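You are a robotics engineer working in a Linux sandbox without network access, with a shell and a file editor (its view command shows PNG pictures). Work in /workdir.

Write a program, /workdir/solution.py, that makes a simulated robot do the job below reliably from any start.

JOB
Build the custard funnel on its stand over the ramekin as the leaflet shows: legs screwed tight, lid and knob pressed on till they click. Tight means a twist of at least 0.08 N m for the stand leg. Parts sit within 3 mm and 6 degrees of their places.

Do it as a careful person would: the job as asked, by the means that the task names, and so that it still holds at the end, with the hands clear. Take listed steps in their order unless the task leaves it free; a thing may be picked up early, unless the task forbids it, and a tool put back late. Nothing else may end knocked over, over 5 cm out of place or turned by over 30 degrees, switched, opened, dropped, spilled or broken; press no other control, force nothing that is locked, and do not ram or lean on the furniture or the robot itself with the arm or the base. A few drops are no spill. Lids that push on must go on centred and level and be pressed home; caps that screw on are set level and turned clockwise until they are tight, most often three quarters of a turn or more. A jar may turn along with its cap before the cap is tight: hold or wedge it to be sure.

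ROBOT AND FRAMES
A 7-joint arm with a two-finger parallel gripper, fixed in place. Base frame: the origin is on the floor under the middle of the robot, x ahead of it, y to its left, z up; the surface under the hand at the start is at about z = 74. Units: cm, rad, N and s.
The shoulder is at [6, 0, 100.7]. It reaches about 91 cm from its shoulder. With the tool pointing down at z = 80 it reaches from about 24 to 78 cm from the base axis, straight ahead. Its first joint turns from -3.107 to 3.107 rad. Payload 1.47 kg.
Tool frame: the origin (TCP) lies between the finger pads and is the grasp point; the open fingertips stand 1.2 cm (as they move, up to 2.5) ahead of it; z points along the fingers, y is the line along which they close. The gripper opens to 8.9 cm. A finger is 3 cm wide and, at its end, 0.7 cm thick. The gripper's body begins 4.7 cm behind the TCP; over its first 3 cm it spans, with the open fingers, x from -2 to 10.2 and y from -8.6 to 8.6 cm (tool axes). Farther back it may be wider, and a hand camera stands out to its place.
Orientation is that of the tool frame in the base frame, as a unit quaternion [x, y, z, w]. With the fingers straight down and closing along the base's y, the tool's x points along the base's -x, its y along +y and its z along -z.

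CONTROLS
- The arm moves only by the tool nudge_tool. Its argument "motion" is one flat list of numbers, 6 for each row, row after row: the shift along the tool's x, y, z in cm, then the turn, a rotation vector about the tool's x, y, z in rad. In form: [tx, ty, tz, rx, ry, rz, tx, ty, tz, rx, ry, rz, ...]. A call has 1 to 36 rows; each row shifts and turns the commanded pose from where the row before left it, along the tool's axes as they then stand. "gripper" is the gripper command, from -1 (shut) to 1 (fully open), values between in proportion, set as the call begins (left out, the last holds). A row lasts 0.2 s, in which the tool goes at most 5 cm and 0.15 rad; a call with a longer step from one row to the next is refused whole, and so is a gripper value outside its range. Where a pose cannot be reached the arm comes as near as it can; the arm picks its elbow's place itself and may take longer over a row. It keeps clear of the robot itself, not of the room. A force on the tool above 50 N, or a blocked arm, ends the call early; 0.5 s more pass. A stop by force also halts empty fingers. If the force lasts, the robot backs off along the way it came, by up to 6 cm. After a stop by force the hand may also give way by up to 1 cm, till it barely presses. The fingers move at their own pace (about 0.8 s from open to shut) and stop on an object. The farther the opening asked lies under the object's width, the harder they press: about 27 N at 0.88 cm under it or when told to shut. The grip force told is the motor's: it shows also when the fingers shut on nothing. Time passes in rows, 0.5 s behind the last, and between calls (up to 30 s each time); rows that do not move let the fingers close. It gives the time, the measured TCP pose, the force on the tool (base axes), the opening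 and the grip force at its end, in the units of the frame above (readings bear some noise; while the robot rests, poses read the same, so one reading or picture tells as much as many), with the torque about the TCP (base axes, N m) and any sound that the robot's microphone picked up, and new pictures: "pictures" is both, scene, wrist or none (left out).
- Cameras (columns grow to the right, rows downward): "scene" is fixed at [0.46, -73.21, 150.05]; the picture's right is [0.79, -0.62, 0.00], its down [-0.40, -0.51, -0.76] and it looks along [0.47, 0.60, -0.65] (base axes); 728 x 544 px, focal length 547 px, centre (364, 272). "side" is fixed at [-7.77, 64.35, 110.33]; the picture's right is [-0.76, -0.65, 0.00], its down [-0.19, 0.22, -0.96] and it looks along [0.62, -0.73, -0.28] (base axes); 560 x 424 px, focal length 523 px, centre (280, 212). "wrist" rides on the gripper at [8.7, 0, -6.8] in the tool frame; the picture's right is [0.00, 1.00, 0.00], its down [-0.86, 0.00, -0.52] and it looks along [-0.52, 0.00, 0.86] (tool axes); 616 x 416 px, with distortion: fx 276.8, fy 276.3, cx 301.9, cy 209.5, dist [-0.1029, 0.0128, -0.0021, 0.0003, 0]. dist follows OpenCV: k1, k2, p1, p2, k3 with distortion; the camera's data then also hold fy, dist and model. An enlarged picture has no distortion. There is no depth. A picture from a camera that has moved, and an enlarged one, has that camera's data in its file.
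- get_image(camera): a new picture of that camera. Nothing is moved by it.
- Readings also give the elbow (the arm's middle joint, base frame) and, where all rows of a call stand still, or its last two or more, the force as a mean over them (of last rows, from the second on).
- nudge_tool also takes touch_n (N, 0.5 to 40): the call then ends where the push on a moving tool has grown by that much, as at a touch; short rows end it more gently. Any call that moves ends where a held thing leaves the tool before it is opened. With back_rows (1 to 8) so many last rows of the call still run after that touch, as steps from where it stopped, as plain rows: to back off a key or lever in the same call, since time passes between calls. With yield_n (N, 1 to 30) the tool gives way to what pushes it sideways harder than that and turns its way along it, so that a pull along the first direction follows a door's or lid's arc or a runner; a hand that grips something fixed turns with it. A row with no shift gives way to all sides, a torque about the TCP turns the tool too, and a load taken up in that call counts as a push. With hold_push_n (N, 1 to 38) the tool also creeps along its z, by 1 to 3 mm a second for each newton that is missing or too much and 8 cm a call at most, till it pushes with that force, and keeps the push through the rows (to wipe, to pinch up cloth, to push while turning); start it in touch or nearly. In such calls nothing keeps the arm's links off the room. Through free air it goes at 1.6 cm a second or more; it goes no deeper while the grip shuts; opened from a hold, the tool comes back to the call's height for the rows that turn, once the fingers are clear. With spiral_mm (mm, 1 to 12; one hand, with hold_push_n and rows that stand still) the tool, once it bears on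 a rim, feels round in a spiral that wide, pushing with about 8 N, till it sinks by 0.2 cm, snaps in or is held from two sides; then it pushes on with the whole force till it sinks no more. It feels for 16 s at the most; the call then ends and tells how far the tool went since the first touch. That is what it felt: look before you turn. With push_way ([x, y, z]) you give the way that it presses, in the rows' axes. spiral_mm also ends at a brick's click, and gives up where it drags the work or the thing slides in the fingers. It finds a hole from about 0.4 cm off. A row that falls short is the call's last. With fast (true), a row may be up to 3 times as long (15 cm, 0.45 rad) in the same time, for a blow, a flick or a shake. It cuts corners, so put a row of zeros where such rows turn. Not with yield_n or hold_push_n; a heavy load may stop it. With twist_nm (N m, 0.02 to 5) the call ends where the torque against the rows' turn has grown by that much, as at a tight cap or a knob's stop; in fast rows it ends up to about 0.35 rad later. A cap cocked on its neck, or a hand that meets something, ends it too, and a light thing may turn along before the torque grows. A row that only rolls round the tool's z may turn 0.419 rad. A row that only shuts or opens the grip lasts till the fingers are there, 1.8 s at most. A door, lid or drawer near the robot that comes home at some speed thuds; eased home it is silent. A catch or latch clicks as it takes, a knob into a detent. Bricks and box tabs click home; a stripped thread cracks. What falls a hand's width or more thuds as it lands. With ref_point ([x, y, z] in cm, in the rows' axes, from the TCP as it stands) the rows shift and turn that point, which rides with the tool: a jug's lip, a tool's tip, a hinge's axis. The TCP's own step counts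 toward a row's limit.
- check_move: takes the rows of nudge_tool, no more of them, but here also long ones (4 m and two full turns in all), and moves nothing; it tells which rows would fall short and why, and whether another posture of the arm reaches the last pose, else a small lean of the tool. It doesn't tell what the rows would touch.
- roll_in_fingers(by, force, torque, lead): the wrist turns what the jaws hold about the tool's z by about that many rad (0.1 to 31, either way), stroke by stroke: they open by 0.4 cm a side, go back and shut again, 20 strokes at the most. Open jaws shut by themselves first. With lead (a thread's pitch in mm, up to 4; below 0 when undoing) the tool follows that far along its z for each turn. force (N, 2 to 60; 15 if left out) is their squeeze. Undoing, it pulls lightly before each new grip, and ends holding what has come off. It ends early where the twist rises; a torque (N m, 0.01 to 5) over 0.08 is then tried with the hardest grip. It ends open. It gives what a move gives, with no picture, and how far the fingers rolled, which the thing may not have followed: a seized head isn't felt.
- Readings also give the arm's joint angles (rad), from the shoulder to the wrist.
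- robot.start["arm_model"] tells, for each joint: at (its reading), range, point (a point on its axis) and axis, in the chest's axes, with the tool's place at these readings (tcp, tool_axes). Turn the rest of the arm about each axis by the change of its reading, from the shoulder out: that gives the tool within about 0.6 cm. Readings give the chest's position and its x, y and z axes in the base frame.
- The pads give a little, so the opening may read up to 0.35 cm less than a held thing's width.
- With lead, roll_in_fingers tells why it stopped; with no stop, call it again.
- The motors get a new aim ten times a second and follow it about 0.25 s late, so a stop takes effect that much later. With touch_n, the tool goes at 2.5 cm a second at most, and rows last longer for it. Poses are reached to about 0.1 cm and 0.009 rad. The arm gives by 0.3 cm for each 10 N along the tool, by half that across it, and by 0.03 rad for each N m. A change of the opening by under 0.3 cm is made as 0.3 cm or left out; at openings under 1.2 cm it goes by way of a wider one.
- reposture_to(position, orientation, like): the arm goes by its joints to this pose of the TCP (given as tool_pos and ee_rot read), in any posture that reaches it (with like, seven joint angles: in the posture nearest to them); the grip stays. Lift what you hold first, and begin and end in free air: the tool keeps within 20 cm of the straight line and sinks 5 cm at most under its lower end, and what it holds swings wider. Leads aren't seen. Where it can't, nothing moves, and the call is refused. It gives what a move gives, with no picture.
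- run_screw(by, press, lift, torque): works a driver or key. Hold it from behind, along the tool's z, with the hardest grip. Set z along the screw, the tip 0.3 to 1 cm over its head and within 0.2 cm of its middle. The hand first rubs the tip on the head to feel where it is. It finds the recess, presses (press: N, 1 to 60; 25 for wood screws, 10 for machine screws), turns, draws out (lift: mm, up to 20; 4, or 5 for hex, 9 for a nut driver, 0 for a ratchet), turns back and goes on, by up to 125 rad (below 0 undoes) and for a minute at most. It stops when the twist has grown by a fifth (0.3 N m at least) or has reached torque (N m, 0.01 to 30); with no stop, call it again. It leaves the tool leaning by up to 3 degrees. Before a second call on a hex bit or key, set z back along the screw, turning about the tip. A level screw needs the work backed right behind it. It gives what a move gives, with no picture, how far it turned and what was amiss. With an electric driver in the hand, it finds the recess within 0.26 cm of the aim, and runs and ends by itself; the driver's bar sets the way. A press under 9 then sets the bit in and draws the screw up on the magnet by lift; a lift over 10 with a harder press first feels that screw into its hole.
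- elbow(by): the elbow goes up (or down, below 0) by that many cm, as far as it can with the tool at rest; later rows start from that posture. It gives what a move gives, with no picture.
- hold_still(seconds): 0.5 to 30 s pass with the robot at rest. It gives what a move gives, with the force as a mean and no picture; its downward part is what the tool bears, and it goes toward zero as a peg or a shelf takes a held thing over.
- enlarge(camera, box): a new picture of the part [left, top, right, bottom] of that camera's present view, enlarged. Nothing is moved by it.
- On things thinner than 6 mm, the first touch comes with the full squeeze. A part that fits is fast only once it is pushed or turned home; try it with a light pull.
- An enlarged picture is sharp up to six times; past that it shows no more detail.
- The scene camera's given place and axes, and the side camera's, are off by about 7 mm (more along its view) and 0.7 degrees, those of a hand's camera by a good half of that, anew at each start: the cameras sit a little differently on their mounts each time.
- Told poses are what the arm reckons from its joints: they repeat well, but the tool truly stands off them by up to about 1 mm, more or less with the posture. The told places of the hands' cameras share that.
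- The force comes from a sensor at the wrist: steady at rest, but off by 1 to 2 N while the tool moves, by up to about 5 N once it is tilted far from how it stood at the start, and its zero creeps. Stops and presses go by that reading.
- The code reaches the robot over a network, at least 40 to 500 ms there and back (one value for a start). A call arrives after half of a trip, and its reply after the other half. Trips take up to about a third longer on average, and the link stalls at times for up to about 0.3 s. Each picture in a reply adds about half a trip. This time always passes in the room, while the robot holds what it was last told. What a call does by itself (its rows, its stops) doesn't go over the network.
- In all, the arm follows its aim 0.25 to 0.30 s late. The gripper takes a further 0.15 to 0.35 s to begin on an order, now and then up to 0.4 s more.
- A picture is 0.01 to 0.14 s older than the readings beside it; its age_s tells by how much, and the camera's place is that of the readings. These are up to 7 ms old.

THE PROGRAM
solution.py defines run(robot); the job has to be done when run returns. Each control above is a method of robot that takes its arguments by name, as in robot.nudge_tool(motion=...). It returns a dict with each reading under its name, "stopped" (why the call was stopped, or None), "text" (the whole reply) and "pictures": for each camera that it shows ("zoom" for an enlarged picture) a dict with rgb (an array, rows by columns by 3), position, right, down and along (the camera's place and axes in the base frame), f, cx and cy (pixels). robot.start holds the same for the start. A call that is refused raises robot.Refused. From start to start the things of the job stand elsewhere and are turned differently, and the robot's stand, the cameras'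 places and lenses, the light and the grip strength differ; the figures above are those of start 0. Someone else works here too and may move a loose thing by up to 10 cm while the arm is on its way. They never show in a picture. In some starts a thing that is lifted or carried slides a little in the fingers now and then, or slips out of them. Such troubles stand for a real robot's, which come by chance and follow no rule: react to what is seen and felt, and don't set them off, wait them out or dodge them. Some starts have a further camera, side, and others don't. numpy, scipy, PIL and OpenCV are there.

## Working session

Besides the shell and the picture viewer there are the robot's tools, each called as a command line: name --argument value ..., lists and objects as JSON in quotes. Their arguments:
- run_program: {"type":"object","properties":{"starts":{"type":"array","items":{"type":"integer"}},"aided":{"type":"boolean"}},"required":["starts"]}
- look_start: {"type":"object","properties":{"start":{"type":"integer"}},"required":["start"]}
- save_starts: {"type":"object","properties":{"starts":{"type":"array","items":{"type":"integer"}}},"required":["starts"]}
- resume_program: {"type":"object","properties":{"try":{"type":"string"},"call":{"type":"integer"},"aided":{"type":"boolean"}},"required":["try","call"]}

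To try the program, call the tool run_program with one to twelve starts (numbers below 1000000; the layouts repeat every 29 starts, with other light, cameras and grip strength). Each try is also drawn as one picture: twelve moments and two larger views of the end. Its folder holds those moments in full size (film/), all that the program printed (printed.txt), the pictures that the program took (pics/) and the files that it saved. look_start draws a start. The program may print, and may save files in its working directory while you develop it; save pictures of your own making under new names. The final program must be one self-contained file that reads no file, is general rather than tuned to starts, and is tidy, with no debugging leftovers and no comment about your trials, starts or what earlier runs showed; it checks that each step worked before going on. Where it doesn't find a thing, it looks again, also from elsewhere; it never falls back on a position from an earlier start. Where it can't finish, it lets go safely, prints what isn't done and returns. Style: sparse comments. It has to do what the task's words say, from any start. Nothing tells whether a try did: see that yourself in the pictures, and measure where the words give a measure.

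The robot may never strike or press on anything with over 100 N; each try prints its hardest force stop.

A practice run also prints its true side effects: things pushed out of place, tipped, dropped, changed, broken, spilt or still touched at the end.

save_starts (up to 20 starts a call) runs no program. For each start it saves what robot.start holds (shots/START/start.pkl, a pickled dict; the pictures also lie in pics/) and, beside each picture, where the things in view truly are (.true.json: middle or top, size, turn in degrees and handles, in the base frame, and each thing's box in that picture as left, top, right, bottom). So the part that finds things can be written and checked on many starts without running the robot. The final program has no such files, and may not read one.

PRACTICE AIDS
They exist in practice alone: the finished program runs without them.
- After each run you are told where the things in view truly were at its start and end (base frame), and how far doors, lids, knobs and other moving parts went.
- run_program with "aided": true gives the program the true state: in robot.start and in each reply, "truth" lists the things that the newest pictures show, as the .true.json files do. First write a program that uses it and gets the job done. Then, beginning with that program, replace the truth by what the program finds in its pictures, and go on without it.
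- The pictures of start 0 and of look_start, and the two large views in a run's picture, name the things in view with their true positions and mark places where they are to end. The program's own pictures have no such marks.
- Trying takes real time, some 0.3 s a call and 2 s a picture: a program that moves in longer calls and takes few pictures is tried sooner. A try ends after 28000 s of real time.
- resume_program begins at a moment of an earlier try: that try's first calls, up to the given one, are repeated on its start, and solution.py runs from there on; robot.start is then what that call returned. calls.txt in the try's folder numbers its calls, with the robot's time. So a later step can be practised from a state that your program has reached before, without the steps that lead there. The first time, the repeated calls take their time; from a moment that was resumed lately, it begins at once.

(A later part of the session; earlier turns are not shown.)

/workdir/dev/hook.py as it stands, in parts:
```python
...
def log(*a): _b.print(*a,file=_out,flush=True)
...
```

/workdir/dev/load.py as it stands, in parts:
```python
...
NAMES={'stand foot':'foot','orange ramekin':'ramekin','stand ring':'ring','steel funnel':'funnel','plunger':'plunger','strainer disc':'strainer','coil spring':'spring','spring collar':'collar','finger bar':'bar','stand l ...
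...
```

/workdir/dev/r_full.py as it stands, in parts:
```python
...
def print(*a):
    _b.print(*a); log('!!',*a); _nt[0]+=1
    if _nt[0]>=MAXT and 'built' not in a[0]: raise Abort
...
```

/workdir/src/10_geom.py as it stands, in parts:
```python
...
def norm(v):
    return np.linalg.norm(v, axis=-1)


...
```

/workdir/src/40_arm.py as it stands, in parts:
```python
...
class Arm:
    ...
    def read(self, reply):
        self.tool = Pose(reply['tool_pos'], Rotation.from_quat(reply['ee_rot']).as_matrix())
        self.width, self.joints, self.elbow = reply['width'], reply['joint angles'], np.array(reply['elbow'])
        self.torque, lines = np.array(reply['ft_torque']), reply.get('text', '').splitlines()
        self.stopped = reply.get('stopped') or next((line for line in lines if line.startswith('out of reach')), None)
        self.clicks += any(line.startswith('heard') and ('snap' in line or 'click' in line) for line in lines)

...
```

```bash
cd /workdir && grep -H -B3 -E "left the tool|slipped|did not come up" runs/0{19,20,22,23}_start*/out.txt | grep -E "left the tool|slipped|did not come up" | sed -E "s/ j \[[^]]*\]//; s/runs.//; s/out.txt//; s/; the commanded.*//; s/ +/ /g" | cut -c1-170; python3 - <<'EOF'
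exec(open('/workdir/dev/load.py').read())
for d in sorted(glob.glob('/workdir/runs/0[12][0-9]_start*')):
    run=os.path.basename(d)
    if run<'018' or not os.path.exists(d+'/log.pkl'): continue
    R=pickle.load(open(d+'/log.pkl','rb')); first={}; done=set()
    for r in R:
        for t in r['truth'] or []:
            n=NAMES.get(t['name'])
            if not n or n=='leg': continue
            if r['tag'].startswith(('line_up '+n,'check_grip '+n)): done.add(n)
            if n in done: continue
            c=np.array(t['centre'])
            if n in first and norm(c-first[n][0])>1.0: print(run,n,first[n],'->',c,t['yaw'],r['id'],r['tag'])
            first[n]=(c,t['yaw'],r['id'],r['tag'])
EOF
```

```text
020_start30/: #394 t915.7 n34 [ 55.26 27.29 102.78] F [0.3 0.3 0.5] Mz -0.01 w 0.0 ['heard: thud', 'stopped in row 15: the held thing left the tool
020_start30/:!! bar: the way was cut short: stopped in row 15: the held thing left the tool
020_start30/: #407 t939.3 n17 [ 53.84 28.63 102.67] F [0.1 0.1 0.9] Mz -0.01 w 0.0 ['heard: thud', 'stopped in row 10: the held thing left the tool
020_start30/:!! bar: the way was cut short: stopped in row 10: the held thing left the tool
020_start48/: #319 t777.8 n19 [18.36 47.17 96.18] F [-0.8 0.3 0.1] Mz 0.01 w 0.0 ['stopped in row 6: the held thing left the tool
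020_start48/:!! ring: the way was cut short: stopped in row 6: the held thing left the tool
020_start48/: #487 t1156.3 n23 [ 70.42 -8.33 102.63] F [-0.7 -0.1 0.2] Mz -0.02 w 0.0 ['heard: thud', 'stopped in row 8: the held thing left the tool
020_start48/:!! lid: the way was cut short: stopped in row 8: the held thing left the tool
020_start63/: #217 t558.9 n19 [33.53 35.18 96. ] F [0.3 0.1 0. ] Mz -0.01 w 0.0 ['stopped in row 6: the held thing left the tool
020_start63/:!! ring: the way was cut short: stopped in row 6: the held thing left the tool
020_start68/: #303 t657.3 n15 {'touch_n': 6} [ 40.29 -36.26 82.44] F [-0.3 -0.4 0. ] Mz 0.0 w 0.0 ['stopped in row 12: the held thing left the tool
020_start68/:!! strainer: it did not come up
020_start70/: #264 t667.9 n15 {'touch_n': 6} [ 51.75 -32.68 93.81] F [-0.2 -0.3 0.2] Mz 0.01 w 0.0 ['stopped in row 14: the held thing left the tool
020_start70/:!! plunger: it did not come up
022_start69/: #219 t527.4 n19 [34.3 30.06 95.77] F [-0.4 0.1 -0.2] Mz 0.01 w 2.12 ['stopped in row 5: the held thing left the tool
022_start69/:!! ring: the way was cut short: stopped in row 5: the held thing left the tool
022_start69/:!! ring: it slipped out of the fingers
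020_start30 bar (array([61.4, 21.1, 76.2]), -45.0, '389_zoom', 'fetch bar') -> [56.8 26.  75.4] -8.0 398_zoom examine bar
020_start48 ring (array([24.8, 46.5, 76.3]), -42.0, '314_zoom', 'fetch ring') -> [19.5 48.4 76. ] -44.0 323_zoom examine ring
020_start48 lid (array([74.6, -9. , 76.1]), -100.0, '482_zoom', 'fetch lid') -> [72.  -8.4 76.1] -123.0 491_zoom examine lid
020_start63 ring (array([37.7, 30. , 76.3]), -90.0, '212_zoom', 'fetch ring') -> [35.6 32.  75.9] -89.0 221_zoom examine ring
020_start68 ramekin (array([31.2,  2.7, 77.3]), 20.0, '027_zoom', 'examine ramekin') -> [37.5  4.3 77.3] 17.0 029_zoom fetch ramekin
023_start87 knob (array([ 41.1, -35. ,  76.4]), -78.0, '383_zoom', 'examine bar') -> [ 43.2 -26.5  76.4] -72.0 385_zoom fetch bar
```

```bash
cd /workdir && ls src dev && wc -l src/* && cat src/60_job.py
```

```text
dev:
aid1.py
base0.py
base1.py
cal0.py
fix0.pkl
fix1.pkl
fix5.pkl
fixA.pkl
hook.py
load.py
mont.py
o.sh
p.sh
prof.py
prof2.py
r_full.py
r_survey.py
resume.py
show.py
sub.py
t_cal.py
t_grip.py
t_plan.py
t_scan.py
t_state.py
track.py
vis0.py
x1.py
x2.py
x3.py

src:
10_geom.py
20_solids.py
25_parts.py
30_vision.py
35_search.py
40_arm.py
50_bench.py
55_find.py
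58_plan.py
60_job.py
  102 src/10_geom.py
  211 src/20_solids.py
  124 src/25_parts.py
  196 src/30_vision.py
   61 src/35_search.py
  152 src/40_arm.py
  193 src/50_bench.py
  104 src/55_find.py
  142 src/58_plan.py
  289 src/60_job.py
 1574 total
# ---------------------------------------------------------------- the job

PRESSED = ('lid', 'knob')
TIGHT = 0.15


class Builder(Planner):
    def __init__(self, robot):
        super().__init__(robot)
        self.contact, self.rest, self.taken, self.fast = None, None, None, set()

    def holds(self, name):
        width = GRIPS[kind_of(name)].width
        return 0.6 * width < self.arm.width < width + 0.45

    def fetch(self, name):
        arm, thing = self.arm, self.locate(name)
        hold = self.choose_hold(name, thing)
        over = thing.cloud[:, 2].max() + 1.5 - hold.tool(corners_of(hand_boxes(hold.opening)))[:, 2].min()
        self.travel(hold.tool.shifted(over * UP), hold.opening)
        rating, seen = settle(thing, [self.shoot([thing], 0.8)], [0.1, 0.1, 0.01, 0, 0, 0], 0.2, self.covers(thing))
        if rating < SURE:
            raise Trouble('it is no longer where it was')
        tool = hold.tool.shifted(seen.middle - thing.middle)
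        if not arm.follow([tool.shifted(h * UP) for h in np.linspace(over, 0, int(over / 0.3) + 2)], touch_n=4):
            raise Trouble('the fingers met something')
        arm.grip(0)
        if not self.holds(name):
            raise Trouble('the fingers missed it')
        slip = (arm.tool.inv @ tool)(hold.contact) - hold.contact
        self.rest, self.contact = tidy('leg', seen.pose) if kind_of(name) == 'leg' else seen.pose, hold.contact
        self.held = self.taken = Thing(seen.shape, (arm.tool.inv @ self.rest).shifted(-slip * EY))
        del self.loose[name]
        arm.rise(0.3)
        if not (arm.follow([tool.shifted(h * UP) for h in np.r_[0.5:1.5:0.15, 1.7:5.3:0.5]], touch_n=6) and self.holds(name)):
            self.let_go(name)
            raise Trouble('it did not come up')

    def check_grip(self, name):
        """Measures how the part sits in the fingers by now."""
        arm = self.arm
        if not self.holds(name):
            raise Trouble('it slipped out of the fingers')
        taken, last = self.taken.moved(arm.tool), self.held.moved(arm.tool)
        downs = [-UP] + ([-taken.pose.R @ self.rest.R[2]] if self.rest.tilt > 0.5 else [])
        guesses = [(0, taken), (0.04, last)] + [(0.03 + 0.01 * slide, taken.moved(Pose(slide * down)))
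                                                for down in downs for slide in np.arange(0.4, 3, 0.4)]
        shots, found, play = [arm.shoot([last], 0.8)], [], max(0.04, 0.004 * last.shape.radius ** 2)
        for doubt, guess in guesses:
            rating, guess = settle(guess, shots, [play, play, 0.15 if doubt else 0.08, 0.03, 0.03, 0.08],
                                   0.2 + play, frame=Pose(arm.tool(self.contact)))
            found.append((rating - doubt, guess))
        rating, best = best_of(found)
        if rating < SURE - 0.04:
            raise Trouble('it is not to be made out in the fingers')
        self.held = best.moved(arm.tool.inv)

    def tool_at(self, name, spin, height):
        """The tool's pose with the held part that far over its seat, and in line with the rod where there is one."""
        spec, seat = KINDS[kind_of(name)], self.seat(name, spin)
        if 'plunger' in self.stand:
            aside = at_height(self.stand['plunger'].pose(14.9 * UP) - seat.p, 0)
            seat = seat.shifted(aside * np.clip(height / (spec.entry - spec.seat - 1), 0, 1))
        return seat.shifted(height * UP) @ self.held.pose.inv

    def line_up(self, name, attempt):
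        """Brings the held part over its place, with the stand in sight."""
        spec = KINDS[kind_of(name)]
        low = spec.entry - spec.seat + 1
        high = max(t.cloud[:, 2].max() for t in self.stand.values()) + 3.5 - TABLE - spec.seat
        for height in (max(high, low + 2), low):
            options = self.placings(name, self.held.pose)
            if not options:
                self.set_down(name, self.parking(name, self.rest))
                raise Trouble('it needs another grip')
            if height > low:
                placing = options[min(attempt, len(options) - 1)]
                self.travel(self.tool_at(name, placing.spin, height))
            else:
                placing = min(options, key=lambda p: abs(wrap(p.spin - placing.spin)))
                if not self.arm.line(self.tool_at(name, placing.spin, height), 0.5, touch_n=5):
                    raise Trouble('it met something')
            if not self.track_stand([self.shoot([self.stand[self.anchor]], 1)]):
                self.search_stand()
                raise Trouble('the stand has been moved')
            self.check_grip(name)
        return placing

    def lower(self, name, placing):
        """Feels the part down to its seat, or as far as the fingers can go; where it sticks, tries round about."""
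        arm, spec = self.arm, KINDS[kind_of(name)]
        height, end = spec.entry - spec.seat, placing.lift or -0.5
        arm.line(self.tool_at(name, placing.spin, height))
        for k in range(13):
            aside = 0.1 * np.sqrt(k) * radial(2.4 * k)
            arm.follow([self.tool_at(name, placing.spin, h).shifted(aside)
                        for h in np.linspace(height, end, int((height - end) / 0.13) + 2)], touch_n=3)
            height = self.held.moved(arm.tool).pose.p[2] - TABLE - spec.seat
            if not self.holds(name):
                raise Trouble('it slipped out of the fingers')
            if kind_of(name) == 'leg' and height < 0.15:
                raise Trouble('it missed its socket')
            if height < placing.lift + spec.slack:
                return
            height += 0.45
            arm.rise(0.45)
        raise Trouble('it does not go down')

    def let_go(self, name):
        self.loose[name], self.held = self.held.moved(self.arm.tool), None
        self.arm.grip(GRIPS[kind_of(name)].opening)

    def set_down(self, name, pose):
        tool = pose @ self.held.pose.inv
        self.travel(tool.shifted(7 * UP))
        self.arm.line(tool.shifted(-0.3 * UP), 0.2, touch_n=3)
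        self.let_go(name)

    def deliver(self, name, attempt):
        arm, kind = self.arm, kind_of(name)
        placing = self.line_up(name, attempt)
        clicks = arm.clicks
        self.lower(name, placing)
        if kind == 'leg':
            self.start_thread(placing.stroke)
        if kind in PRESSED and not placing.lift:
            arm.line(arm.tool.shifted(-3.2 * UP), 0.08, touch_n=24)
        if kind in PRESSED and arm.clicks > clicks:
            self.fast.add(name)
            off = self.held.moved(arm.tool).middle - self.stand['ring'].middle
            arm.line(arm.tool.shifted(-at_height(off, 0)), 0.1, touch_n=5)
        self.let_go(name)

    # ---- fastening

    def turn(self, about, by, step, twist):
        """Turns clockwise about an upright axis, pushing down; True if that much more twist ended it."""
        arm = self.arm
        arm.follow([arm.tool.turned(rz(-a), about) for a in np.linspace(0, by, int(by / step) + 2)[1:]],
                   push_way=(-arm.tool.R[2]).tolist(), hold_push_n=4, twist_nm=twist)
        return 'torque' in (arm.stopped or '')

    def start_thread(self, stroke):
        arm = self.arm
        self.turn(self.held.moved(arm.tool).pose(12 * UP), stroke, 0.14, 0.08)
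        arm.rise(0.25)
        if arm.rise(0.9, stride=0.06, touch_n=4):
            raise Trouble('the thread did not take')

    def tighten(self, slack):
        arm = self.arm
        for _ in range(4):
            if not self.turn(arm.tool.p, 0.25, 0.015, max(0.04, TIGHT - (slack - arm.torque[2]))):
                return False
            if arm.torque[2] < slack + 0.015:
                return True

    def screw(self, name):
        """Turns a leg whose thread has taken, stroke by stroke, till it is tight."""
        arm = self.arm
        top = at_height(self.loose[name].pose(12 * UP), TABLE + 15.2)
        for _ in range(9):
            flat = self.loose[name].pose.yaw + PI / 2 - azimuth(top)
            heading = 2.65 - (2.65 - flat) % (PI / 3)
            tool = Pose(top, attitude(azimuth(top) + heading))
            if norm(arm.tool.p - top) > 2.5:
                self.travel(tool.shifted(6 * UP), GRIPS['leg'].opening)
            else:
                if lean_of(arm.tool) > 0.04:
                    arm.line(Pose(top, attitude(azimuth(top) + polar(arm.tool)[3])))
                arm.spin(polar(arm.tool)[3] - heading)
            if not arm.line(tool, 0.4, touch_n=5):
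                raise Trouble('the fingers met something')
            slack = arm.torque[2]
            arm.grip(0)
            if not self.holds(name):
                raise Trouble('it is not between the fingers')
            self.held = self.loose[name].moved(arm.tool.inv)
            if self.turn(arm.tool.p, min(4.85, heading + 2.4), 0.14, 0.05) and self.tighten(slack):
                self.fast.add(name)
            self.let_go(name)
            if name in self.fast:
                return
        raise Trouble('it does not get tight')

    def press(self, name):
        """Presses a part that sits on the rod home with the fingertips."""
        arm, thing, clicks = self.arm, self.loose[name], self.arm.clicks
        width, top = (4.4, 0.95) if name == 'lid' else (0, 3.0)
        tool = Pose(thing.pose(top * UP) + fingertip(width) * UP, attitude(azimuth(thing.middle)))
        self.travel(tool.shifted(6 * UP), width)
        arm.line(tool.shifted(0.5 * UP), 0.4, touch_n=4)
        arm.line(tool.shifted(-3.2 * UP), 0.08, touch_n=32)
        if arm.clicks > clicks:
            self.fast.add(name)

    # ---- checking

    def inspect(self, name):
        """Looks at the part on the stand; how far over its seat it sits, or None if it is not on there."""
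        kind, let_go = kind_of(name), self.loose[name]
        seated = Thing(let_go.shape, self.seat(name, let_go.pose.yaw - self.foot.pose.yaw))
        self.loose[name] = seated
        self.arm.rise(4)
        if kind == 'spring':
            shots = self.look_at([seated], attitude(azimuth(seated.middle), 0.29), 1, 0.17)
        else:
            shots = self.look_at([seated, self.stand[self.anchor]], self.facing(seated), 1)
        if kind != 'spring' and not self.track_stand(shots, 0.5):
            del self.loose[name]
            self.search_stand()
            self.loose[name] = Thing(seated.shape, self.seat(name, let_go.pose.yaw - self.foot.pose.yaw))
            raise Trouble('the stand has been moved')
        for other, spread in (('funnel', [0.1, 0.1, 0, 0, 0, 0]), ('plunger', [0.05, 0.05, 0, 0.02, 0.02, 0])):
            if other in self.stand:
                thing = self.stand[other]
                rating, thing = settle(thing, shots, spread, 0.25, self.covers(thing), Pose(thing.pose.p))
                if rating > SURE:
                    self.stand[other] = thing
        covers, seat = self.covers(seated), self.seat(name, let_go.pose.yaw - self.foot.pose.yaw)
        home, high = (settle(Thing(seated.shape, pose), shots, [0.2, 0.2, 0.2, 0.04, 0.04, 0.05], 0.3, covers)
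                      for pose in (seat, let_go.pose))
        rating, thing = high if high[0] > home[0] + 0.1 else home
        if rating < SURE:
            return None
        self.loose[name] = thing
        aside = norm((thing.middle - seat.p)[:2]) > (0.6 if 'plunger' in self.stand or kind == 'plunger' else 0.28)
        turned = kind == 'bar' and abs(wrap(thing.pose.yaw - self.foot.pose.yaw - self.spins(kind)[0], PI)) > 0.08
        return None if aside or turned or thing.pose.tilt > 0.09 else thing.pose.p[2] - seat.p[2]

    def back_off(self, name):
        """After a trouble: notes a lost part, and gets the hand into free air."""
        arm = self.arm
        if not self.held and arm.width < GRIPS[kind_of(name)].opening - 0.3:
            arm.grip(GRIPS[kind_of(name)].opening)
        arm.rise(np.clip(108 - arm.tool.p[2], 0, 9), stride=1.5)
        if self.held and not self.holds(name):
            self.let_go(name)
            last = self.loose[name]
            self.loose[name] = Thing(last.shape, stance(last.shape, BOARD).shifted(at_height(last.middle, 0)))
        arm.unwind(109 + self.hang(arm.tool))

    def mount(self, name):
        kind, placed, tries = kind_of(name), False, 0
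        for _ in range(10):
            try:
                if not placed:
                    if self.held and tries == 3:
                        self.set_down(name, self.rest)
                        self.arm.rise(5)
                        self.search_stand()
                    if not self.held:
                        tries = 0
                        self.fetch(name)
                    tries += 1
                    self.deliver(name, tries - 1)
                    placed = True
                    if kind == 'leg':
                        self.screw(name)
                height = self.inspect(name)
                if height is None or height > KINDS[kind].slack:
                    placed = name in self.fast
                    raise Trouble('it is not in its place')
                if name in self.fast or kind not in (*PRESSED, 'leg'):
                    self.stand[name] = self.loose.pop(name)
                    return
                (self.screw if kind == 'leg' else self.press)(name)
            except Trouble as trouble:
                print(f'{name}: {trouble}')
                self.back_off(name)
        if self.held:
            self.set_down(name, self.rest)
        raise Trouble(f'the {name} could not be fitted')

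    def withdraw(self):
        arm = self.arm
        arm.line(within_reach(Pose(at_height(arm.tool.p, max(arm.tool.p[2], 110)), arm.tool.R)), width=8.9)


def run(robot):
    builder = Builder(robot)
    try:
        builder.survey()
        for name in STEPS:
            builder.mount(name)
        print('The funnel is built.')
    except (Trouble, robot.Refused) as trouble:
        print(f'Stopped: {trouble}. Not done:', ', '.join(name for name in STEPS if name not in builder.stand))
    builder.withdraw()
```

```bash
cd /workdir && cat src/58_plan.py
```

```text
# ---------------------------------------------------------------- choosing grips

ROUND = np.arange(16) * PI / 8
Hold = namedtuple('Hold', 'cost tool opening contact')
Placing = namedtuple('Placing', 'cost spin lift stroke')
REGRIP = 7.0


def corners_of(boxes):
    return np.array([(b[i], b[j], b[k]) for b in boxes for i in (0, 1) for j in (2, 3) for k in (4, 5)])


def tidy(kind, pose):
    """The pose of a round part, spun so that its y axis is level; of a lying leg, as the jaws will roll it."""
    if KINDS[kind].period and pose.tilt < 0.5:
        return pose
    return Pose(pose.p, rz(bearing(pose.axis)) @ rot([0, pose.tilt, 0]) @ rz(KINDS[kind].period / 2))


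def slant_cost(lean):
    return 2 * lean ** 2 + 0.7 * abs(lean)


class Planner(Finder):
    def over_ground(self, P):
        on_tray = np.zeros(len(P), bool)
        for tray in self.trays:
            on_tray |= (abs(tray.pose.inv(P)[:, :2]) < [16.1, 15.1]).all(1)
        return (P[:, 2] - np.where(on_tray, BOARD, TABLE)).min()

    def seat(self, name, spin=0.):
        """Where the part belongs."""
        kind, foot = kind_of(name), self.foot.pose
        if kind == 'leg':
            p = foot(LEG_SPOTS[int(name[-1]) - 1])
        else:
            p = self.stand.get('funnel', self.stand[self.anchor]).middle
        return Pose(at_height(p, TABLE + KINDS[kind].seat), rz(foot.yaw + spin))

    def spins(self, kind):
        if kind == 'bar':
            ahead = (self.leaflet.pose.yaw if self.leaflet else azimuth(self.foot.middle)) - self.foot.pose.yaw
            return min(THIRDS, key=lambda a: abs(wrap(a - ahead, PI))) + np.array([-PI / 2, PI / 2])
        return THIRDS if kind == 'ring' else ROUND

    def placings(self, name, held):
        """The ways to bring a part that is held so to its seat, the best first."""
        kind = kind_of(name)
        spec, grip, found = KINDS[kind], GRIPS[kind], []
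        stand = np.concatenate([t.cloud for t in self.stand.values()])
        others = np.concatenate([t.cloud for t in self.obstacles(name) if t not in self.stand.values()] or [stand[:0]])
        boxes = np.r_[hand_boxes(grip.width)[:8], hand_boxes(grip.opening)]
        for spin in self.spins(kind):
            tool = self.seat(name, spin) @ held.inv
            if lean_of(tool) < 1.1 and reachable(tool) and reachable(tool.shifted((spec.entry - spec.seat + 2) * UP)):
                for lift in np.arange(0, spec.drop + 0.01, 0.2):
                    gap = gap_to(boxes, tool.shifted(lift * UP), stand)
                    if gap > 0.04:
                        room = gap_to(boxes, tool.shifted(lift * UP), others)
                        cost = 0.1 * abs(polar(tool)[3]) + 0.3 * lift + max(0, 1 - gap) + max(0, 2.5 - room)
                        if room > 0.6:
                            found.append((Placing(cost, spin, lift, 0), polar(tool)[3]))
                        break
        if kind == 'leg':
            headings = np.array([h for _, h in found])
            for i, (placing, heading) in enumerate(found):
                stroke = 0
                while (abs(headings - (heading - stroke - PI / 8)) < 0.15).any():
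                    stroke += PI / 8
                found[i] = placing._replace(cost=1.5 - 0.3 * stroke, stroke=stroke), heading
        return sorted(placing for placing, _ in found)

    def approaches(self, kind, pose):
        """Tool axes that could take a part, as (cost, direction in the part, lean against its axis, axes)."""
        grip = GRIPS[kind]
        for way in {'leg': np.arange(6) * PI / 3, 'ring': THIRDS, 'bar': (-PI / 2, PI / 2)}.get(kind, ROUND):
            for side in (1, -1) if grip.radius else (1,):
                for lean in np.arange(-1.7, 1.75, 0.1):
                    R = pose.R @ attitude(way + side * PI / 2, lean)
                    tool = Pose(pose(grip.height * UP), R)
                    if abs(R[2, 1]) < 0.25 and lean_of(tool) < 1.05:
                        cost = 2 * lean_of(tool) ** 2 + 0.1 * abs(polar(tool)[3]) + 0.2 * (R[2, 0] < -0.15)
                        yield cost + min(slant_cost(lean), REGRIP), way, lean, R

    def reach_for(self, kind, pose, way, lean, R):
        """The deepest such grip that keeps the fingertips off the ground and off the part's own ledges."""
        grip = GRIPS[kind]
        spot = pose(grip.radius * radial(way) + grip.height * UP)
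        low = np.clip(-2.5 * lean, -1, 1) if pose.tilt < 0.5 else np.clip(-2.5 * R[2, 0], -1.2, 1.2)
        tips = corners_of(np.r_[hand_boxes(grip.width)[[0, 4]], hand_boxes(grip.width + 1.2)[[0, 4]]])
        for depth in np.arange(grip.depth, 0.12, -0.05):
            contact = np.array([low, 0, fingertip(grip.width) - depth])
            tool = Pose(spot - R @ contact, R)
            if self.over_ground(tool(tips)) > 0.12 and pose.inv(tool(tips))[:, 2].min() > grip.floor - 0.01:
                return depth / grip.depth, tool, contact
        return 0, tool, contact

    def choose_hold(self, name, thing):
        kind = kind_of(name)
        grip, pose = GRIPS[kind], tidy(kind, thing.pose)
        near = [t.cloud for t in self.obstacles(name) if t not in self.trays and t is not self.holders.get(name)]
        best, placed, least = None, {}, 0
        for cost, way, lean, R in sorted(self.approaches(kind, pose), key=lambda a: a[0]):
            if best and cost + least - 0.2 > best.cost:
                break
            share, tool, contact = self.reach_for(kind, pose, way, lean, R)
            body = hand_boxes(grip.opening)[[2, 3, 6, 7, 8, 9, 10, 11]]
            if not (share and reachable(tool) and reachable(tool.shifted(5 * UP))
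                    and self.over_ground(tool(corners_of(body))) > 0.6 and gap_to(body, tool, thing.cloud) > 0.2):
                continue
            for opening in (grip.opening, grip.width + 1.0):
                boxes = hand_boxes(opening)
                gaps = np.array([min(gap_to(boxes, tool.shifted(h * UP), P) for h in (0, 4)) for P in near])
                total = cost + 1.2 * (1 - share) + 0.3 * (opening < grip.opening) + (np.maximum(0, 1 - gaps) ** 2).sum()
                if gaps.min() < -0.15 or best and total > best.cost:
                    continue
                held = tool.inv @ pose
                key = (round(lean, 1), round(held.p[1]), round(share, 1))
                if key not in placed:
                    placed[key] = min([p.cost for p in self.placings(name, held)],
                                      default=max(0, REGRIP - slant_cost(lean)))
                if not best or total + placed[key] < best.cost:
                    best = Hold(total + placed[key], tool, opening, contact)
                    least = min(placed[key], 0.8)
        if not best:
            raise Trouble('there is no way to take it')
        return best

    def parking(self, name, rest):
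        """A roomy place on a board for the held part, resting as it did, but with its top toward the robot."""
        shape, found = self.held.shape, []
        cloud = np.concatenate([t.cloud for t in self.obstacles(name) if t not in self.trays])
        spots = [tray.pose([x, y, 0]) for tray in self.trays for x in (-11, -8, -5) for y in np.arange(-10, 11, 2.5)]
        for spot in spots:
            for turn in (0, -0.6, 0.6, -1.2, 1.2):
                R = rz(azimuth(spot) + PI + turn - bearing(rest.axis) if rest.tilt > 0.5 else turn) @ rest.R
                pose = Pose(at_height(spot - R @ shape.middle, BOARD - (shape.cloud @ R[2]).min()), R)
                tool = pose @ self.held.pose.inv
                room = norm((cloud - spot)[:, :2]).min() - shape.size / 2
                if reachable(tool) and room > 1.5 and gap_to(self.boxes(), tool, cloud) > 1:
                    found.append((min(room, 9) - 3 * abs(turn) - 0.2 * abs(polar(tool)[0] - 48), pose))
        return best_of(found)[1] or rest
```

```bash
cd /workdir && cat src/10_geom.py src/25_parts.py src/40_arm.py
```

```text
"""Builds the custard funnel on its stand, guided by the hand camera and the wrist force."""
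from collections import namedtuple
from contextlib import suppress
from functools import cached_property

import cv2
import numpy as np
from scipy.spatial.transform import Rotation

PI = np.pi
EX, EY, UP = np.eye(3)
FLIP = np.diag([1., -1., -1.])
SHOULDER = np.array([6., 0., 100.7])
TABLE, BOARD = 74.0, 74.9


# ---------------------------------------------------------------- geometry

def rot(v):
    return cv2.Rodrigues(np.asarray(v, float))[0]


def rotvec(R):
    return Rotation.from_matrix(R).as_rotvec()


def rz(a):
    return rot([0, 0, a])


def wrap(a, period=2 * PI):
    return (a + period / 2) % period - period / 2


def norm(v):
    return np.linalg.norm(v, axis=-1)


def unit(v):
    return v / (norm(v)[..., None] + 1e-12)


def radial(a):
    return np.stack([np.cos(a), np.sin(a), np.zeros_like(a, float)], -1)


def bearing(v):
    return np.arctan2(v[1], v[0])


def azimuth(p):
    return bearing(p - SHOULDER)


def at_height(p, z):
    return np.array([p[0], p[1], z], float)


def swing(a, b):
    """The shortest rotation that takes direction a to direction b."""
    axis = np.cross(a, b)
    return rot(unit(axis) * np.arctan2(norm(axis), np.dot(a, b)))


def attitude(heading, lean=0.):
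    """Tool axes with the camera's side toward heading and the fingers leaning that way."""
    return rz(heading) @ rot([0, -lean, 0]) @ FLIP


class Pose:
    def __init__(self, p=(0, 0, 0), R=np.eye(3)):
        self.p, self.R = np.array(p, float), R

    def __call__(self, points):
        return np.asarray(points, float) @ self.R.T + self.p

    def __matmul__(self, other):
        return Pose(self(other.p), self.R @ other.R)

    @property
    def inv(self):
        return Pose(-self.p @ self.R, self.R.T)

    @property
    def axis(self):
        return self.R[:, 2]

    @property
    def tilt(self):
        return np.arccos(np.clip(self.R[2, 2], -1, 1))

    @property
    def yaw(self):
        return bearing(self.R[:, 0])

    def shifted(self, d):
        return Pose(self.p + d, self.R)

    def turned(self, R, about):
        return Pose(about + R @ (self.p - about), R @ self.R)


# ---------------------------------------------------------------- the parts

COLOURS = ['steel', 'speck', 'blue', 'orange', 'red', 'brass', 'white', 'black']
THIRDS = 2 * PI / 3 * np.arange(3)
LEG_SPOTS = 6.62 * radial(THIRDS)
HEXAGON = (0.808 * radial(PI / 6 + PI / 3 * np.arange(6)))[:, :2]

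SHAPES = {
    'foot': Shape(
        Lathe([(0, 0), (8, 0), (8, 1.1), (7.9, 1.2, 0), (4.68, 1.2), (4.68, 1.7), (4.37, 1.7), (4.25, 1.6), (4.25, 1.2),
               (0, 1.2)], 'blue'),
        *[Lathe([(0.42, 1.2), (0.95, 1.2), (0.95, 2.2), (0.57, 2.2), (0.42, 2.08)], 'brass', at) for at in LEG_SPOTS]),
    'ramekin': Shape(
        Lathe([(0, 0), (4.07, 0), (4.3, 4.2, 0), (4.4, 4.4, 0), (4.4, 4.68, 0), (4.28, 4.8), (4.13, 4.8, 0), (4.03, 4.7),
               (3.78, 0.5), (0, 0.5)], 'orange')),
    'leg': Shape(
        Lathe([(0, 0), (0.3, 0), (0.4, 0.1, 0), (0.4, 0.8, 0), (0, 0.8)]),
        Prism(HEXAGON, 0.8, 14),
        Lathe([(0, 14), (0.3, 14), (0.3, 15.15, 0), (0.16, 15.4), (0, 15.4)])),
    'ring': Shape(
        Lathe([(4.6, 0), (5.85, 0), (5.85, 0.8), (4.72, 0.8), (4.6, 0.68)], 'blue'),
        *[Lathe([(0.36, 0.1), (0.5, 0), (1.15, 0), (1.15, 0.8), (0.52, 0.8), (0.36, 0.64)], 'blue', at)
          for at in LEG_SPOTS]),
    'funnel': Shape(
        Lathe([(0.3, 0, 0), (0.6, 0), (0.6, 0.8, 0), (4.48, 7.45, 0), (4.48, 9.2), (5.2, 9.2), (5.2, 9.5), (4.48, 9.5),
               (4.48, 11.2), (4.3, 11.2), (4.3, 7.45), (0.3, 1, 0)])),
    'plunger': Shape(
        Lathe([(0, 0), (0.2, 0), (0.2, 1.2, 0), (0.9, 2.4, 0), (0.9, 2.9, 0), (0.35, 3.6), (0, 3.6)], 'red'),
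        Lathe([(0, 3.6), (0.3, 3.6), (0.3, 6.55), (0.7, 6.55), (0.7, 6.9), (0.3, 6.9), (0.3, 14.7, 0), (0.18, 14.9),
               (0, 14.9)])),
    'strainer': Shape(
        Lathe([(1.2, 0), (4.12, 0), (4.12, 0.98), (3.82, 0.98), (3.82, 0.28), (1.5, 0.28), (1.5, 3.52), (1.2, 3.52)],
              'white')),
    'spring': Shape(Coil(0.54, 0.06, 3.2, 8)),
    'collar': Shape(
        Lathe([(0.36, 0), (0.9, 0), (0.9, 0.75, 0), (0.85, 0.8), (0.49, 0.8), (0.36, 0.68)], 'brass')),
    'lid': Shape(
        Lathe([(0.35, 0.7), (4.55, 0.7), (4.55, 0), (4.87, 0), (4.87, 0.95), (1.31, 0.95), (1.31, 2.4), (0.35, 2.4)], 'blue')),
    'bar': Shape(box(-3.8, 3.8, -0.88, 0.88, 0, 1, 'black'), cylinder(0.48, 0.8, 1, 'black')),
    'knob': Shape(
        Lathe([(0, 0), (0.88, 0), (0.88, 1.1), (1.33, 1.8, 0), (1.2, 2.62, 0), (0.75, 2.98, 0), (0, 3)], 'red')),
}
SPECK = Shape(cylinder(0.6, 0, 3.2, 'speck'))
LEAFLET = Shape(box(-0.05, 0.05, -21, 21, 0.6, 30.8, 'white'), gap=0.8)
TRAY = Shape(box(-16, 16, -15, 15, 0, BOARD - TABLE))
HOLDERS = {'leg': Shape(cylinder(1.25, 0, 2.9)), 'plunger': Shape(cylinder(1.4, 0, 2.2)),
           'funnel': Shape(cylinder(3.9, -0.3, 4.4)), 'ring': Shape(cylinder(5.5, -1, -0.2))}
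STAND_TRAY = {'leg 1': (11.5, -0.5, 1), 'leg 2': (11.5, 5.5, 1), 'leg 3': (11.5, 11.5, 1), 'ring': (-3.5, 6.5, 1.9),
              'funnel': (4, -8.8, 1.2)}
VALVE_TRAY = {'plunger': (11.5, 11, 1), 'collar': (11.5, -2, 1.7), 'bar': (3, 0, 1.7)}
STEPS = ['ramekin', 'leg 1', 'leg 2', 'leg 3', 'ring', 'funnel', 'plunger', 'strainer', 'spring', 'collar', 'lid', 'bar',
         'knob']

# seat, entry: heights over the foot's underside, when home and when just clear of what it goes onto.
# slack: how far over its seat a light push may end. drop: how far over it the part may be let go.
# period: the turn after which it looks the same (0 if round). lying: its tilt when it has fallen over.
Kind = namedtuple('Kind', 'seat entry slack drop period lying')
KINDS = {'foot': Kind(0, 0, 0, 0, 2 * PI / 3, None),
         'ramekin': Kind(1.2, 2.7, 0.3, 0, 0, None),
         'leg': Kind(1.4, 3.0, 0.76, 0, PI / 3, PI / 2),
         'ring': Kind(15.4, 17.6, 0.4, 0, 2 * PI / 3, None),
         'funnel': Kind(7.0, 10.6, 0.35, 0, 0, 1.0),
         'plunger': Kind(7.2, 10.5, 0.4, 0, 0, 1.62),
         'strainer': Kind(14.2, 22.9, 0.4, 1.0, 0, None),
         'spring': Kind(14.1, 22.9, 0.4, 6.0, 0, PI / 2),
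         'collar': Kind(17.3, 22.9, 0.4, 3.6, 0, None),
         'lid': Kind(17.5, 22.4, 0.55, 0.4, 0, None),
         'bar': Kind(19.9, 22.9, 0.35, 1.0, PI, None),
         'knob': Kind(20.9, 22.9, 0.5, 0.6, 0, 1.35)}

# The pads meet the part at (radius, height) and reach up to depth past there, but not below floor.
Grip = namedtuple('Grip', 'radius height depth floor width opening')
GRIPS = {'ramekin': Grip(3.98, 4.3, 2.9, 1.0, 0.55, 3.0),
         'leg': Grip(0, 12.5, 1.5, 0, 1.4, 3.2),
         'ring': Grip(6.06, 0.4, 0.8, -1, 3.2, 5.2),
         'funnel': Grip(4.26, 10.7, 1.05, 9.63, 0.5, 2.6),
         'plunger': Grip(0, 13.6, 1.5, 0, 0.6, 3.0),
         'strainer': Grip(0, 2.7, 1.1, 1.1, 3.0, 4.8),
         'spring': Grip(0, 2.2, 0.7, -2, 1.2, 3.0),
         'collar': Grip(0, 0.4, 0.95, -2, 1.75, 3.4),
         'lid': Grip(0, 1.8, 0.7, 1.1, 2.6, 4.4),
         'bar': Grip(0, 0.5, 1.0, -2, 1.8, 3.6),
         'knob': Grip(0, 1.9, 0.9, -2, 2.6, 4.4)}


def kind_of(name):
    return name.split()[0]


def stance(shape, level, tilt=0., yaw=0.):
    """The pose of a shape that rests on this level with its middle over the origin."""
    R = rz(yaw) @ rot([0, tilt, 0])
    return Pose(at_height(-R @ shape.middle, level - (shape.cloud @ R[2]).min()), R)


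def stances(kind, levels, step, fallen=False):
    shape, period, lying = SHAPES[kind], KINDS[kind].period, KINDS[kind].lying

    def turns(span, lever):
        return np.linspace(0, span, int(span * lever / (1.6 * step)) + 1, endpoint=False)

    found = [stance(shape, level, 0, a) for level in levels for a in turns(period, shape.radius)]
    if fallen and lying:
        span = PI if kind == 'spring' else 2 * PI
        found += [stance(shape, level, lying, a) for level in (TABLE, BOARD) for a in turns(span, shape.size / 2)]
    return found


def fingertip(width):
    """How far the fingertips stand ahead of the TCP."""
    return np.sqrt(5.5 ** 2 - (width / 2 - 0.85) ** 2) - 2.96


def hand_boxes(width):
    """The hand as rows of (x0, x1, y0, y1, z0, z1) in the tool frame; fingers first."""
    y, z = width / 2, fingertip(width)
    finger = [(-1.5, 1.5, y, y + 0.7, z - 5.5, z), (-1.5, 1.5, y, y + 1.25, z - 5.5, z - 1.7),
              (-1.5, 1.5, y + 0.4, y + 2.6, -6, z - 4), (-1.5, 1.5, y + 0.4, y / 2 + 5.5, -9, z - 6)]
    mirrored = [(x0, x1, -y1, -y0, z0, z1) for x0, x1, y0, y1, z0, z1 in finger]
    body = [(-2, 2, -4, 4, -9, -4.7), (-4.5, 4.5, -5.5, 5.5, -26, -8), (-8, 0, -3, 3, -14, -7.5),
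            (5.5, 10.8, -3, 3, -14, -4.9)]
    return np.array(finger + mirrored + body)


# ---------------------------------------------------------------- the arm

class Trouble(Exception):
    """A step went otherwise than planned."""


def polar(pose):
    """A tool pose as radius, azimuth, height, heading from the azimuth, and swing off the vertical."""
    tip = swing(-UP, pose.axis)
    a, heading = azimuth(pose.p), bearing((tip.T @ pose.R)[:, 0])
    return np.r_[norm((pose.p - SHOULDER)[:2]), a, pose.p[2], wrap(heading - a), rotvec(tip) @ rz(a)]


def from_polar(q):
    return Pose(at_height(SHOULDER + q[0] * radial(q[1]), q[2]), rz(q[1]) @ rot(q[4:]) @ attitude(q[3]))


def lean_of(pose):
    return PI - pose.tilt


def wrist_of(pose):
    flange = pose.p - 24.7 * pose.axis
    inward = SHOULDER + 15 * UP - flange
    return flange + 7.6 * unit(inward - inward @ pose.axis * pose.axis) - SHOULDER


def strain(pose, margin=0.):
    """1 if the pose lies too far from the robot, -1 if too near, else 0."""
    wrist = wrist_of(pose)
    if norm(wrist) > 63.5 - margin:
        return 1
    return -1 if wrist @ radial(azimuth(pose.p)) < 12 + margin + 8 * norm(pose.axis[:2]) else 0


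def reachable(pose):
    return not strain(pose, 0.2) and abs(polar(pose)[3]) < 2.5


def within_reach(pose):
    side = strain(pose)
    while side and strain(pose) == side:
        pose = pose.shifted(-0.3 * side * radial(azimuth(pose.p)))
    return pose


def steps_along(curve, stride=4.0):
    """Poses along curve(0..1) that lie at most a row apart, with a soft start and end."""
    poses = [curve(s) for s in np.linspace(0, 1, 17)]
    rows = max(max(norm(b.p - a.p) / stride, norm(rotvec(a.R.T @ b.R)) / 0.13) for a, b in zip(poses, poses[1:]))
    n = int(16 * rows) + 1
    marks = np.arange(1, n + 1) if n < 3 else np.r_[0.4, np.arange(1, n), n - 0.4, n]
    return [curve(s) for s in marks / n]


def straight(a, b, stride=4.0):
    w = rotvec(a.R.T @ b.R)
    return steps_along(lambda s: Pose(a.p + s * (b.p - a.p), a.R @ rot(s * w)), stride)


def gap_to(boxes, tool, cloud):
    """The least distance between the boxes of the hand and these points."""
    q = tool.inv(cloud[norm(cloud - tool.p) < 30])[:, None]
    return np.maximum(boxes[:, 0::2] - q, q - boxes[:, 1::2]).max(2).min(initial=9)


class Arm:
    def __init__(self, robot):
        self.robot, self.fix, self.clicks = robot, Pose(), 0
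        self.read(robot.start)
        self.lens = Shot(robot.get_image(camera='wrist')['pictures']['wrist'])
        self.mount = self.tool.inv @ self.lens.told

    def read(self, reply):
        self.tool = Pose(reply['tool_pos'], Rotation.from_quat(reply['ee_rot']).as_matrix())
        self.width, self.joints, self.elbow = reply['width'], reply['joint angles'], np.array(reply['elbow'])
        self.torque, lines = np.array(reply['ft_torque']), reply.get('text', '').splitlines()
        self.stopped = reply.get('stopped') or next((line for line in lines if line.startswith('out of reach')), None)
        self.clicks += any(line.startswith('heard') and ('snap' in line or 'click' in line) for line in lines)

    def rows(self, rows, **options):
        """True if nothing stopped them."""
        self.read(self.robot.nudge_tool(motion=np.ravel(rows).astype(float).tolist(), **options))
        return not self.stopped

    def follow(self, poses, width=None, **options):
        if width is not None:
            options['gripper'] = float(np.clip(width / 4.45 - 1, -1, 1))
        while poses:
            path = [self.tool]
            while poses and len(path) <= 36:
                a, b = path[-1], poses[0]
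                if norm(b.p - a.p) > 4.9 or norm(rotvec(a.R.T @ b.R)) > 0.148:
                    poses = straight(a, b) + poses[1:]
                path, poses = path + poses[:1], poses[1:]
            if not self.rows([np.r_[a.inv(b.p), rotvec(a.R.T @ b.R)] for a, b in zip(path, path[1:])], **options):
                return False
        return True

    def line(self, pose, stride=4.0, **options):
        return self.follow(straight(self.tool, pose, stride), **options)

    def rise(self, by, **options):
        return self.line(within_reach(self.tool.shifted(by * UP)), **options)

    def grip(self, width):
        self.follow([self.tool], width)

    def spin(self, by):
        n = int(abs(by) / 0.4) + 1
        return self.rows([[0, 0, 0, 0, 0, by / n]] * n)

    def swing_between(self, start, goal):
        """The way round the shoulder, which keeps the wrist off its stops."""
        a, b = polar(start), polar(goal)
        a[3] = wrap(a[3] + self.joints[6]) - self.joints[6]
        return steps_along(lambda s: from_polar(a + s * (b - a)))

    def lift_elbow(self):
        if abs(np.cross(unit(at_height(wrist_of(self.tool), 0)), self.elbow - SHOULDER)[2]) > 9:
            self.read(self.robot.elbow(by=25))

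    def unwind(self, height):
        """Takes up the plain posture, high over the table, if the upper arm is twisted."""
        self.lift_elbow()
        if abs(self.joints[2]) > 0.9 and self.rise(max(0, height - self.tool.p[2])):
            a = azimuth(self.tool.p)
            with suppress(self.robot.Refused):
                self.read(self.robot.reposture_to(position=at_height(SHOULDER + 42 * radial(a), height).tolist(),
                                                  orientation=Rotation.from_matrix(attitude(a)).as_quat().tolist(),
                                                  like=[float(a), -0.1, 0, 1.8, 0, 1.4, 0]))

    def fingers(self):
        boxes = hand_boxes(self.width)[:9] + 0.05 * np.array([-1, 1] * 3)
        return Thing(Shape(*[box(*b) for b in boxes], gap=0.8), self.tool)

    def shoot(self, things=(), margin=0.5):
        """A picture of the hand camera, enlarged on these things if there are any."""
        size, frame = self.lens.size, None
        if things:
            P = np.concatenate([t.cloud + d for t in things for d in margin * np.r_[np.eye(3), -np.eye(3)]])
            uv = np.clip(self.lens.project(P, self.tool @ self.mount @ self.fix), 0, size)
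            half = size * np.clip((np.ptp(uv, axis=0) / size).max() / 2, 1 / 12, 0.5)
            centre = np.clip((uv.min(0) + uv.max(0)) / 2, half, size - half)
            frame = np.r_[centre - half, centre + half].round().astype(int).tolist()
        if frame and frame[2] - frame[0] < 0.85 * size[0]:
            picture = self.robot.enlarge(camera='wrist', box=frame)['pictures']['zoom']
        else:
            picture = self.robot.get_image(camera='wrist')['pictures']['wrist']
        return Shot(picture, self.fix, [self.fingers()])
```

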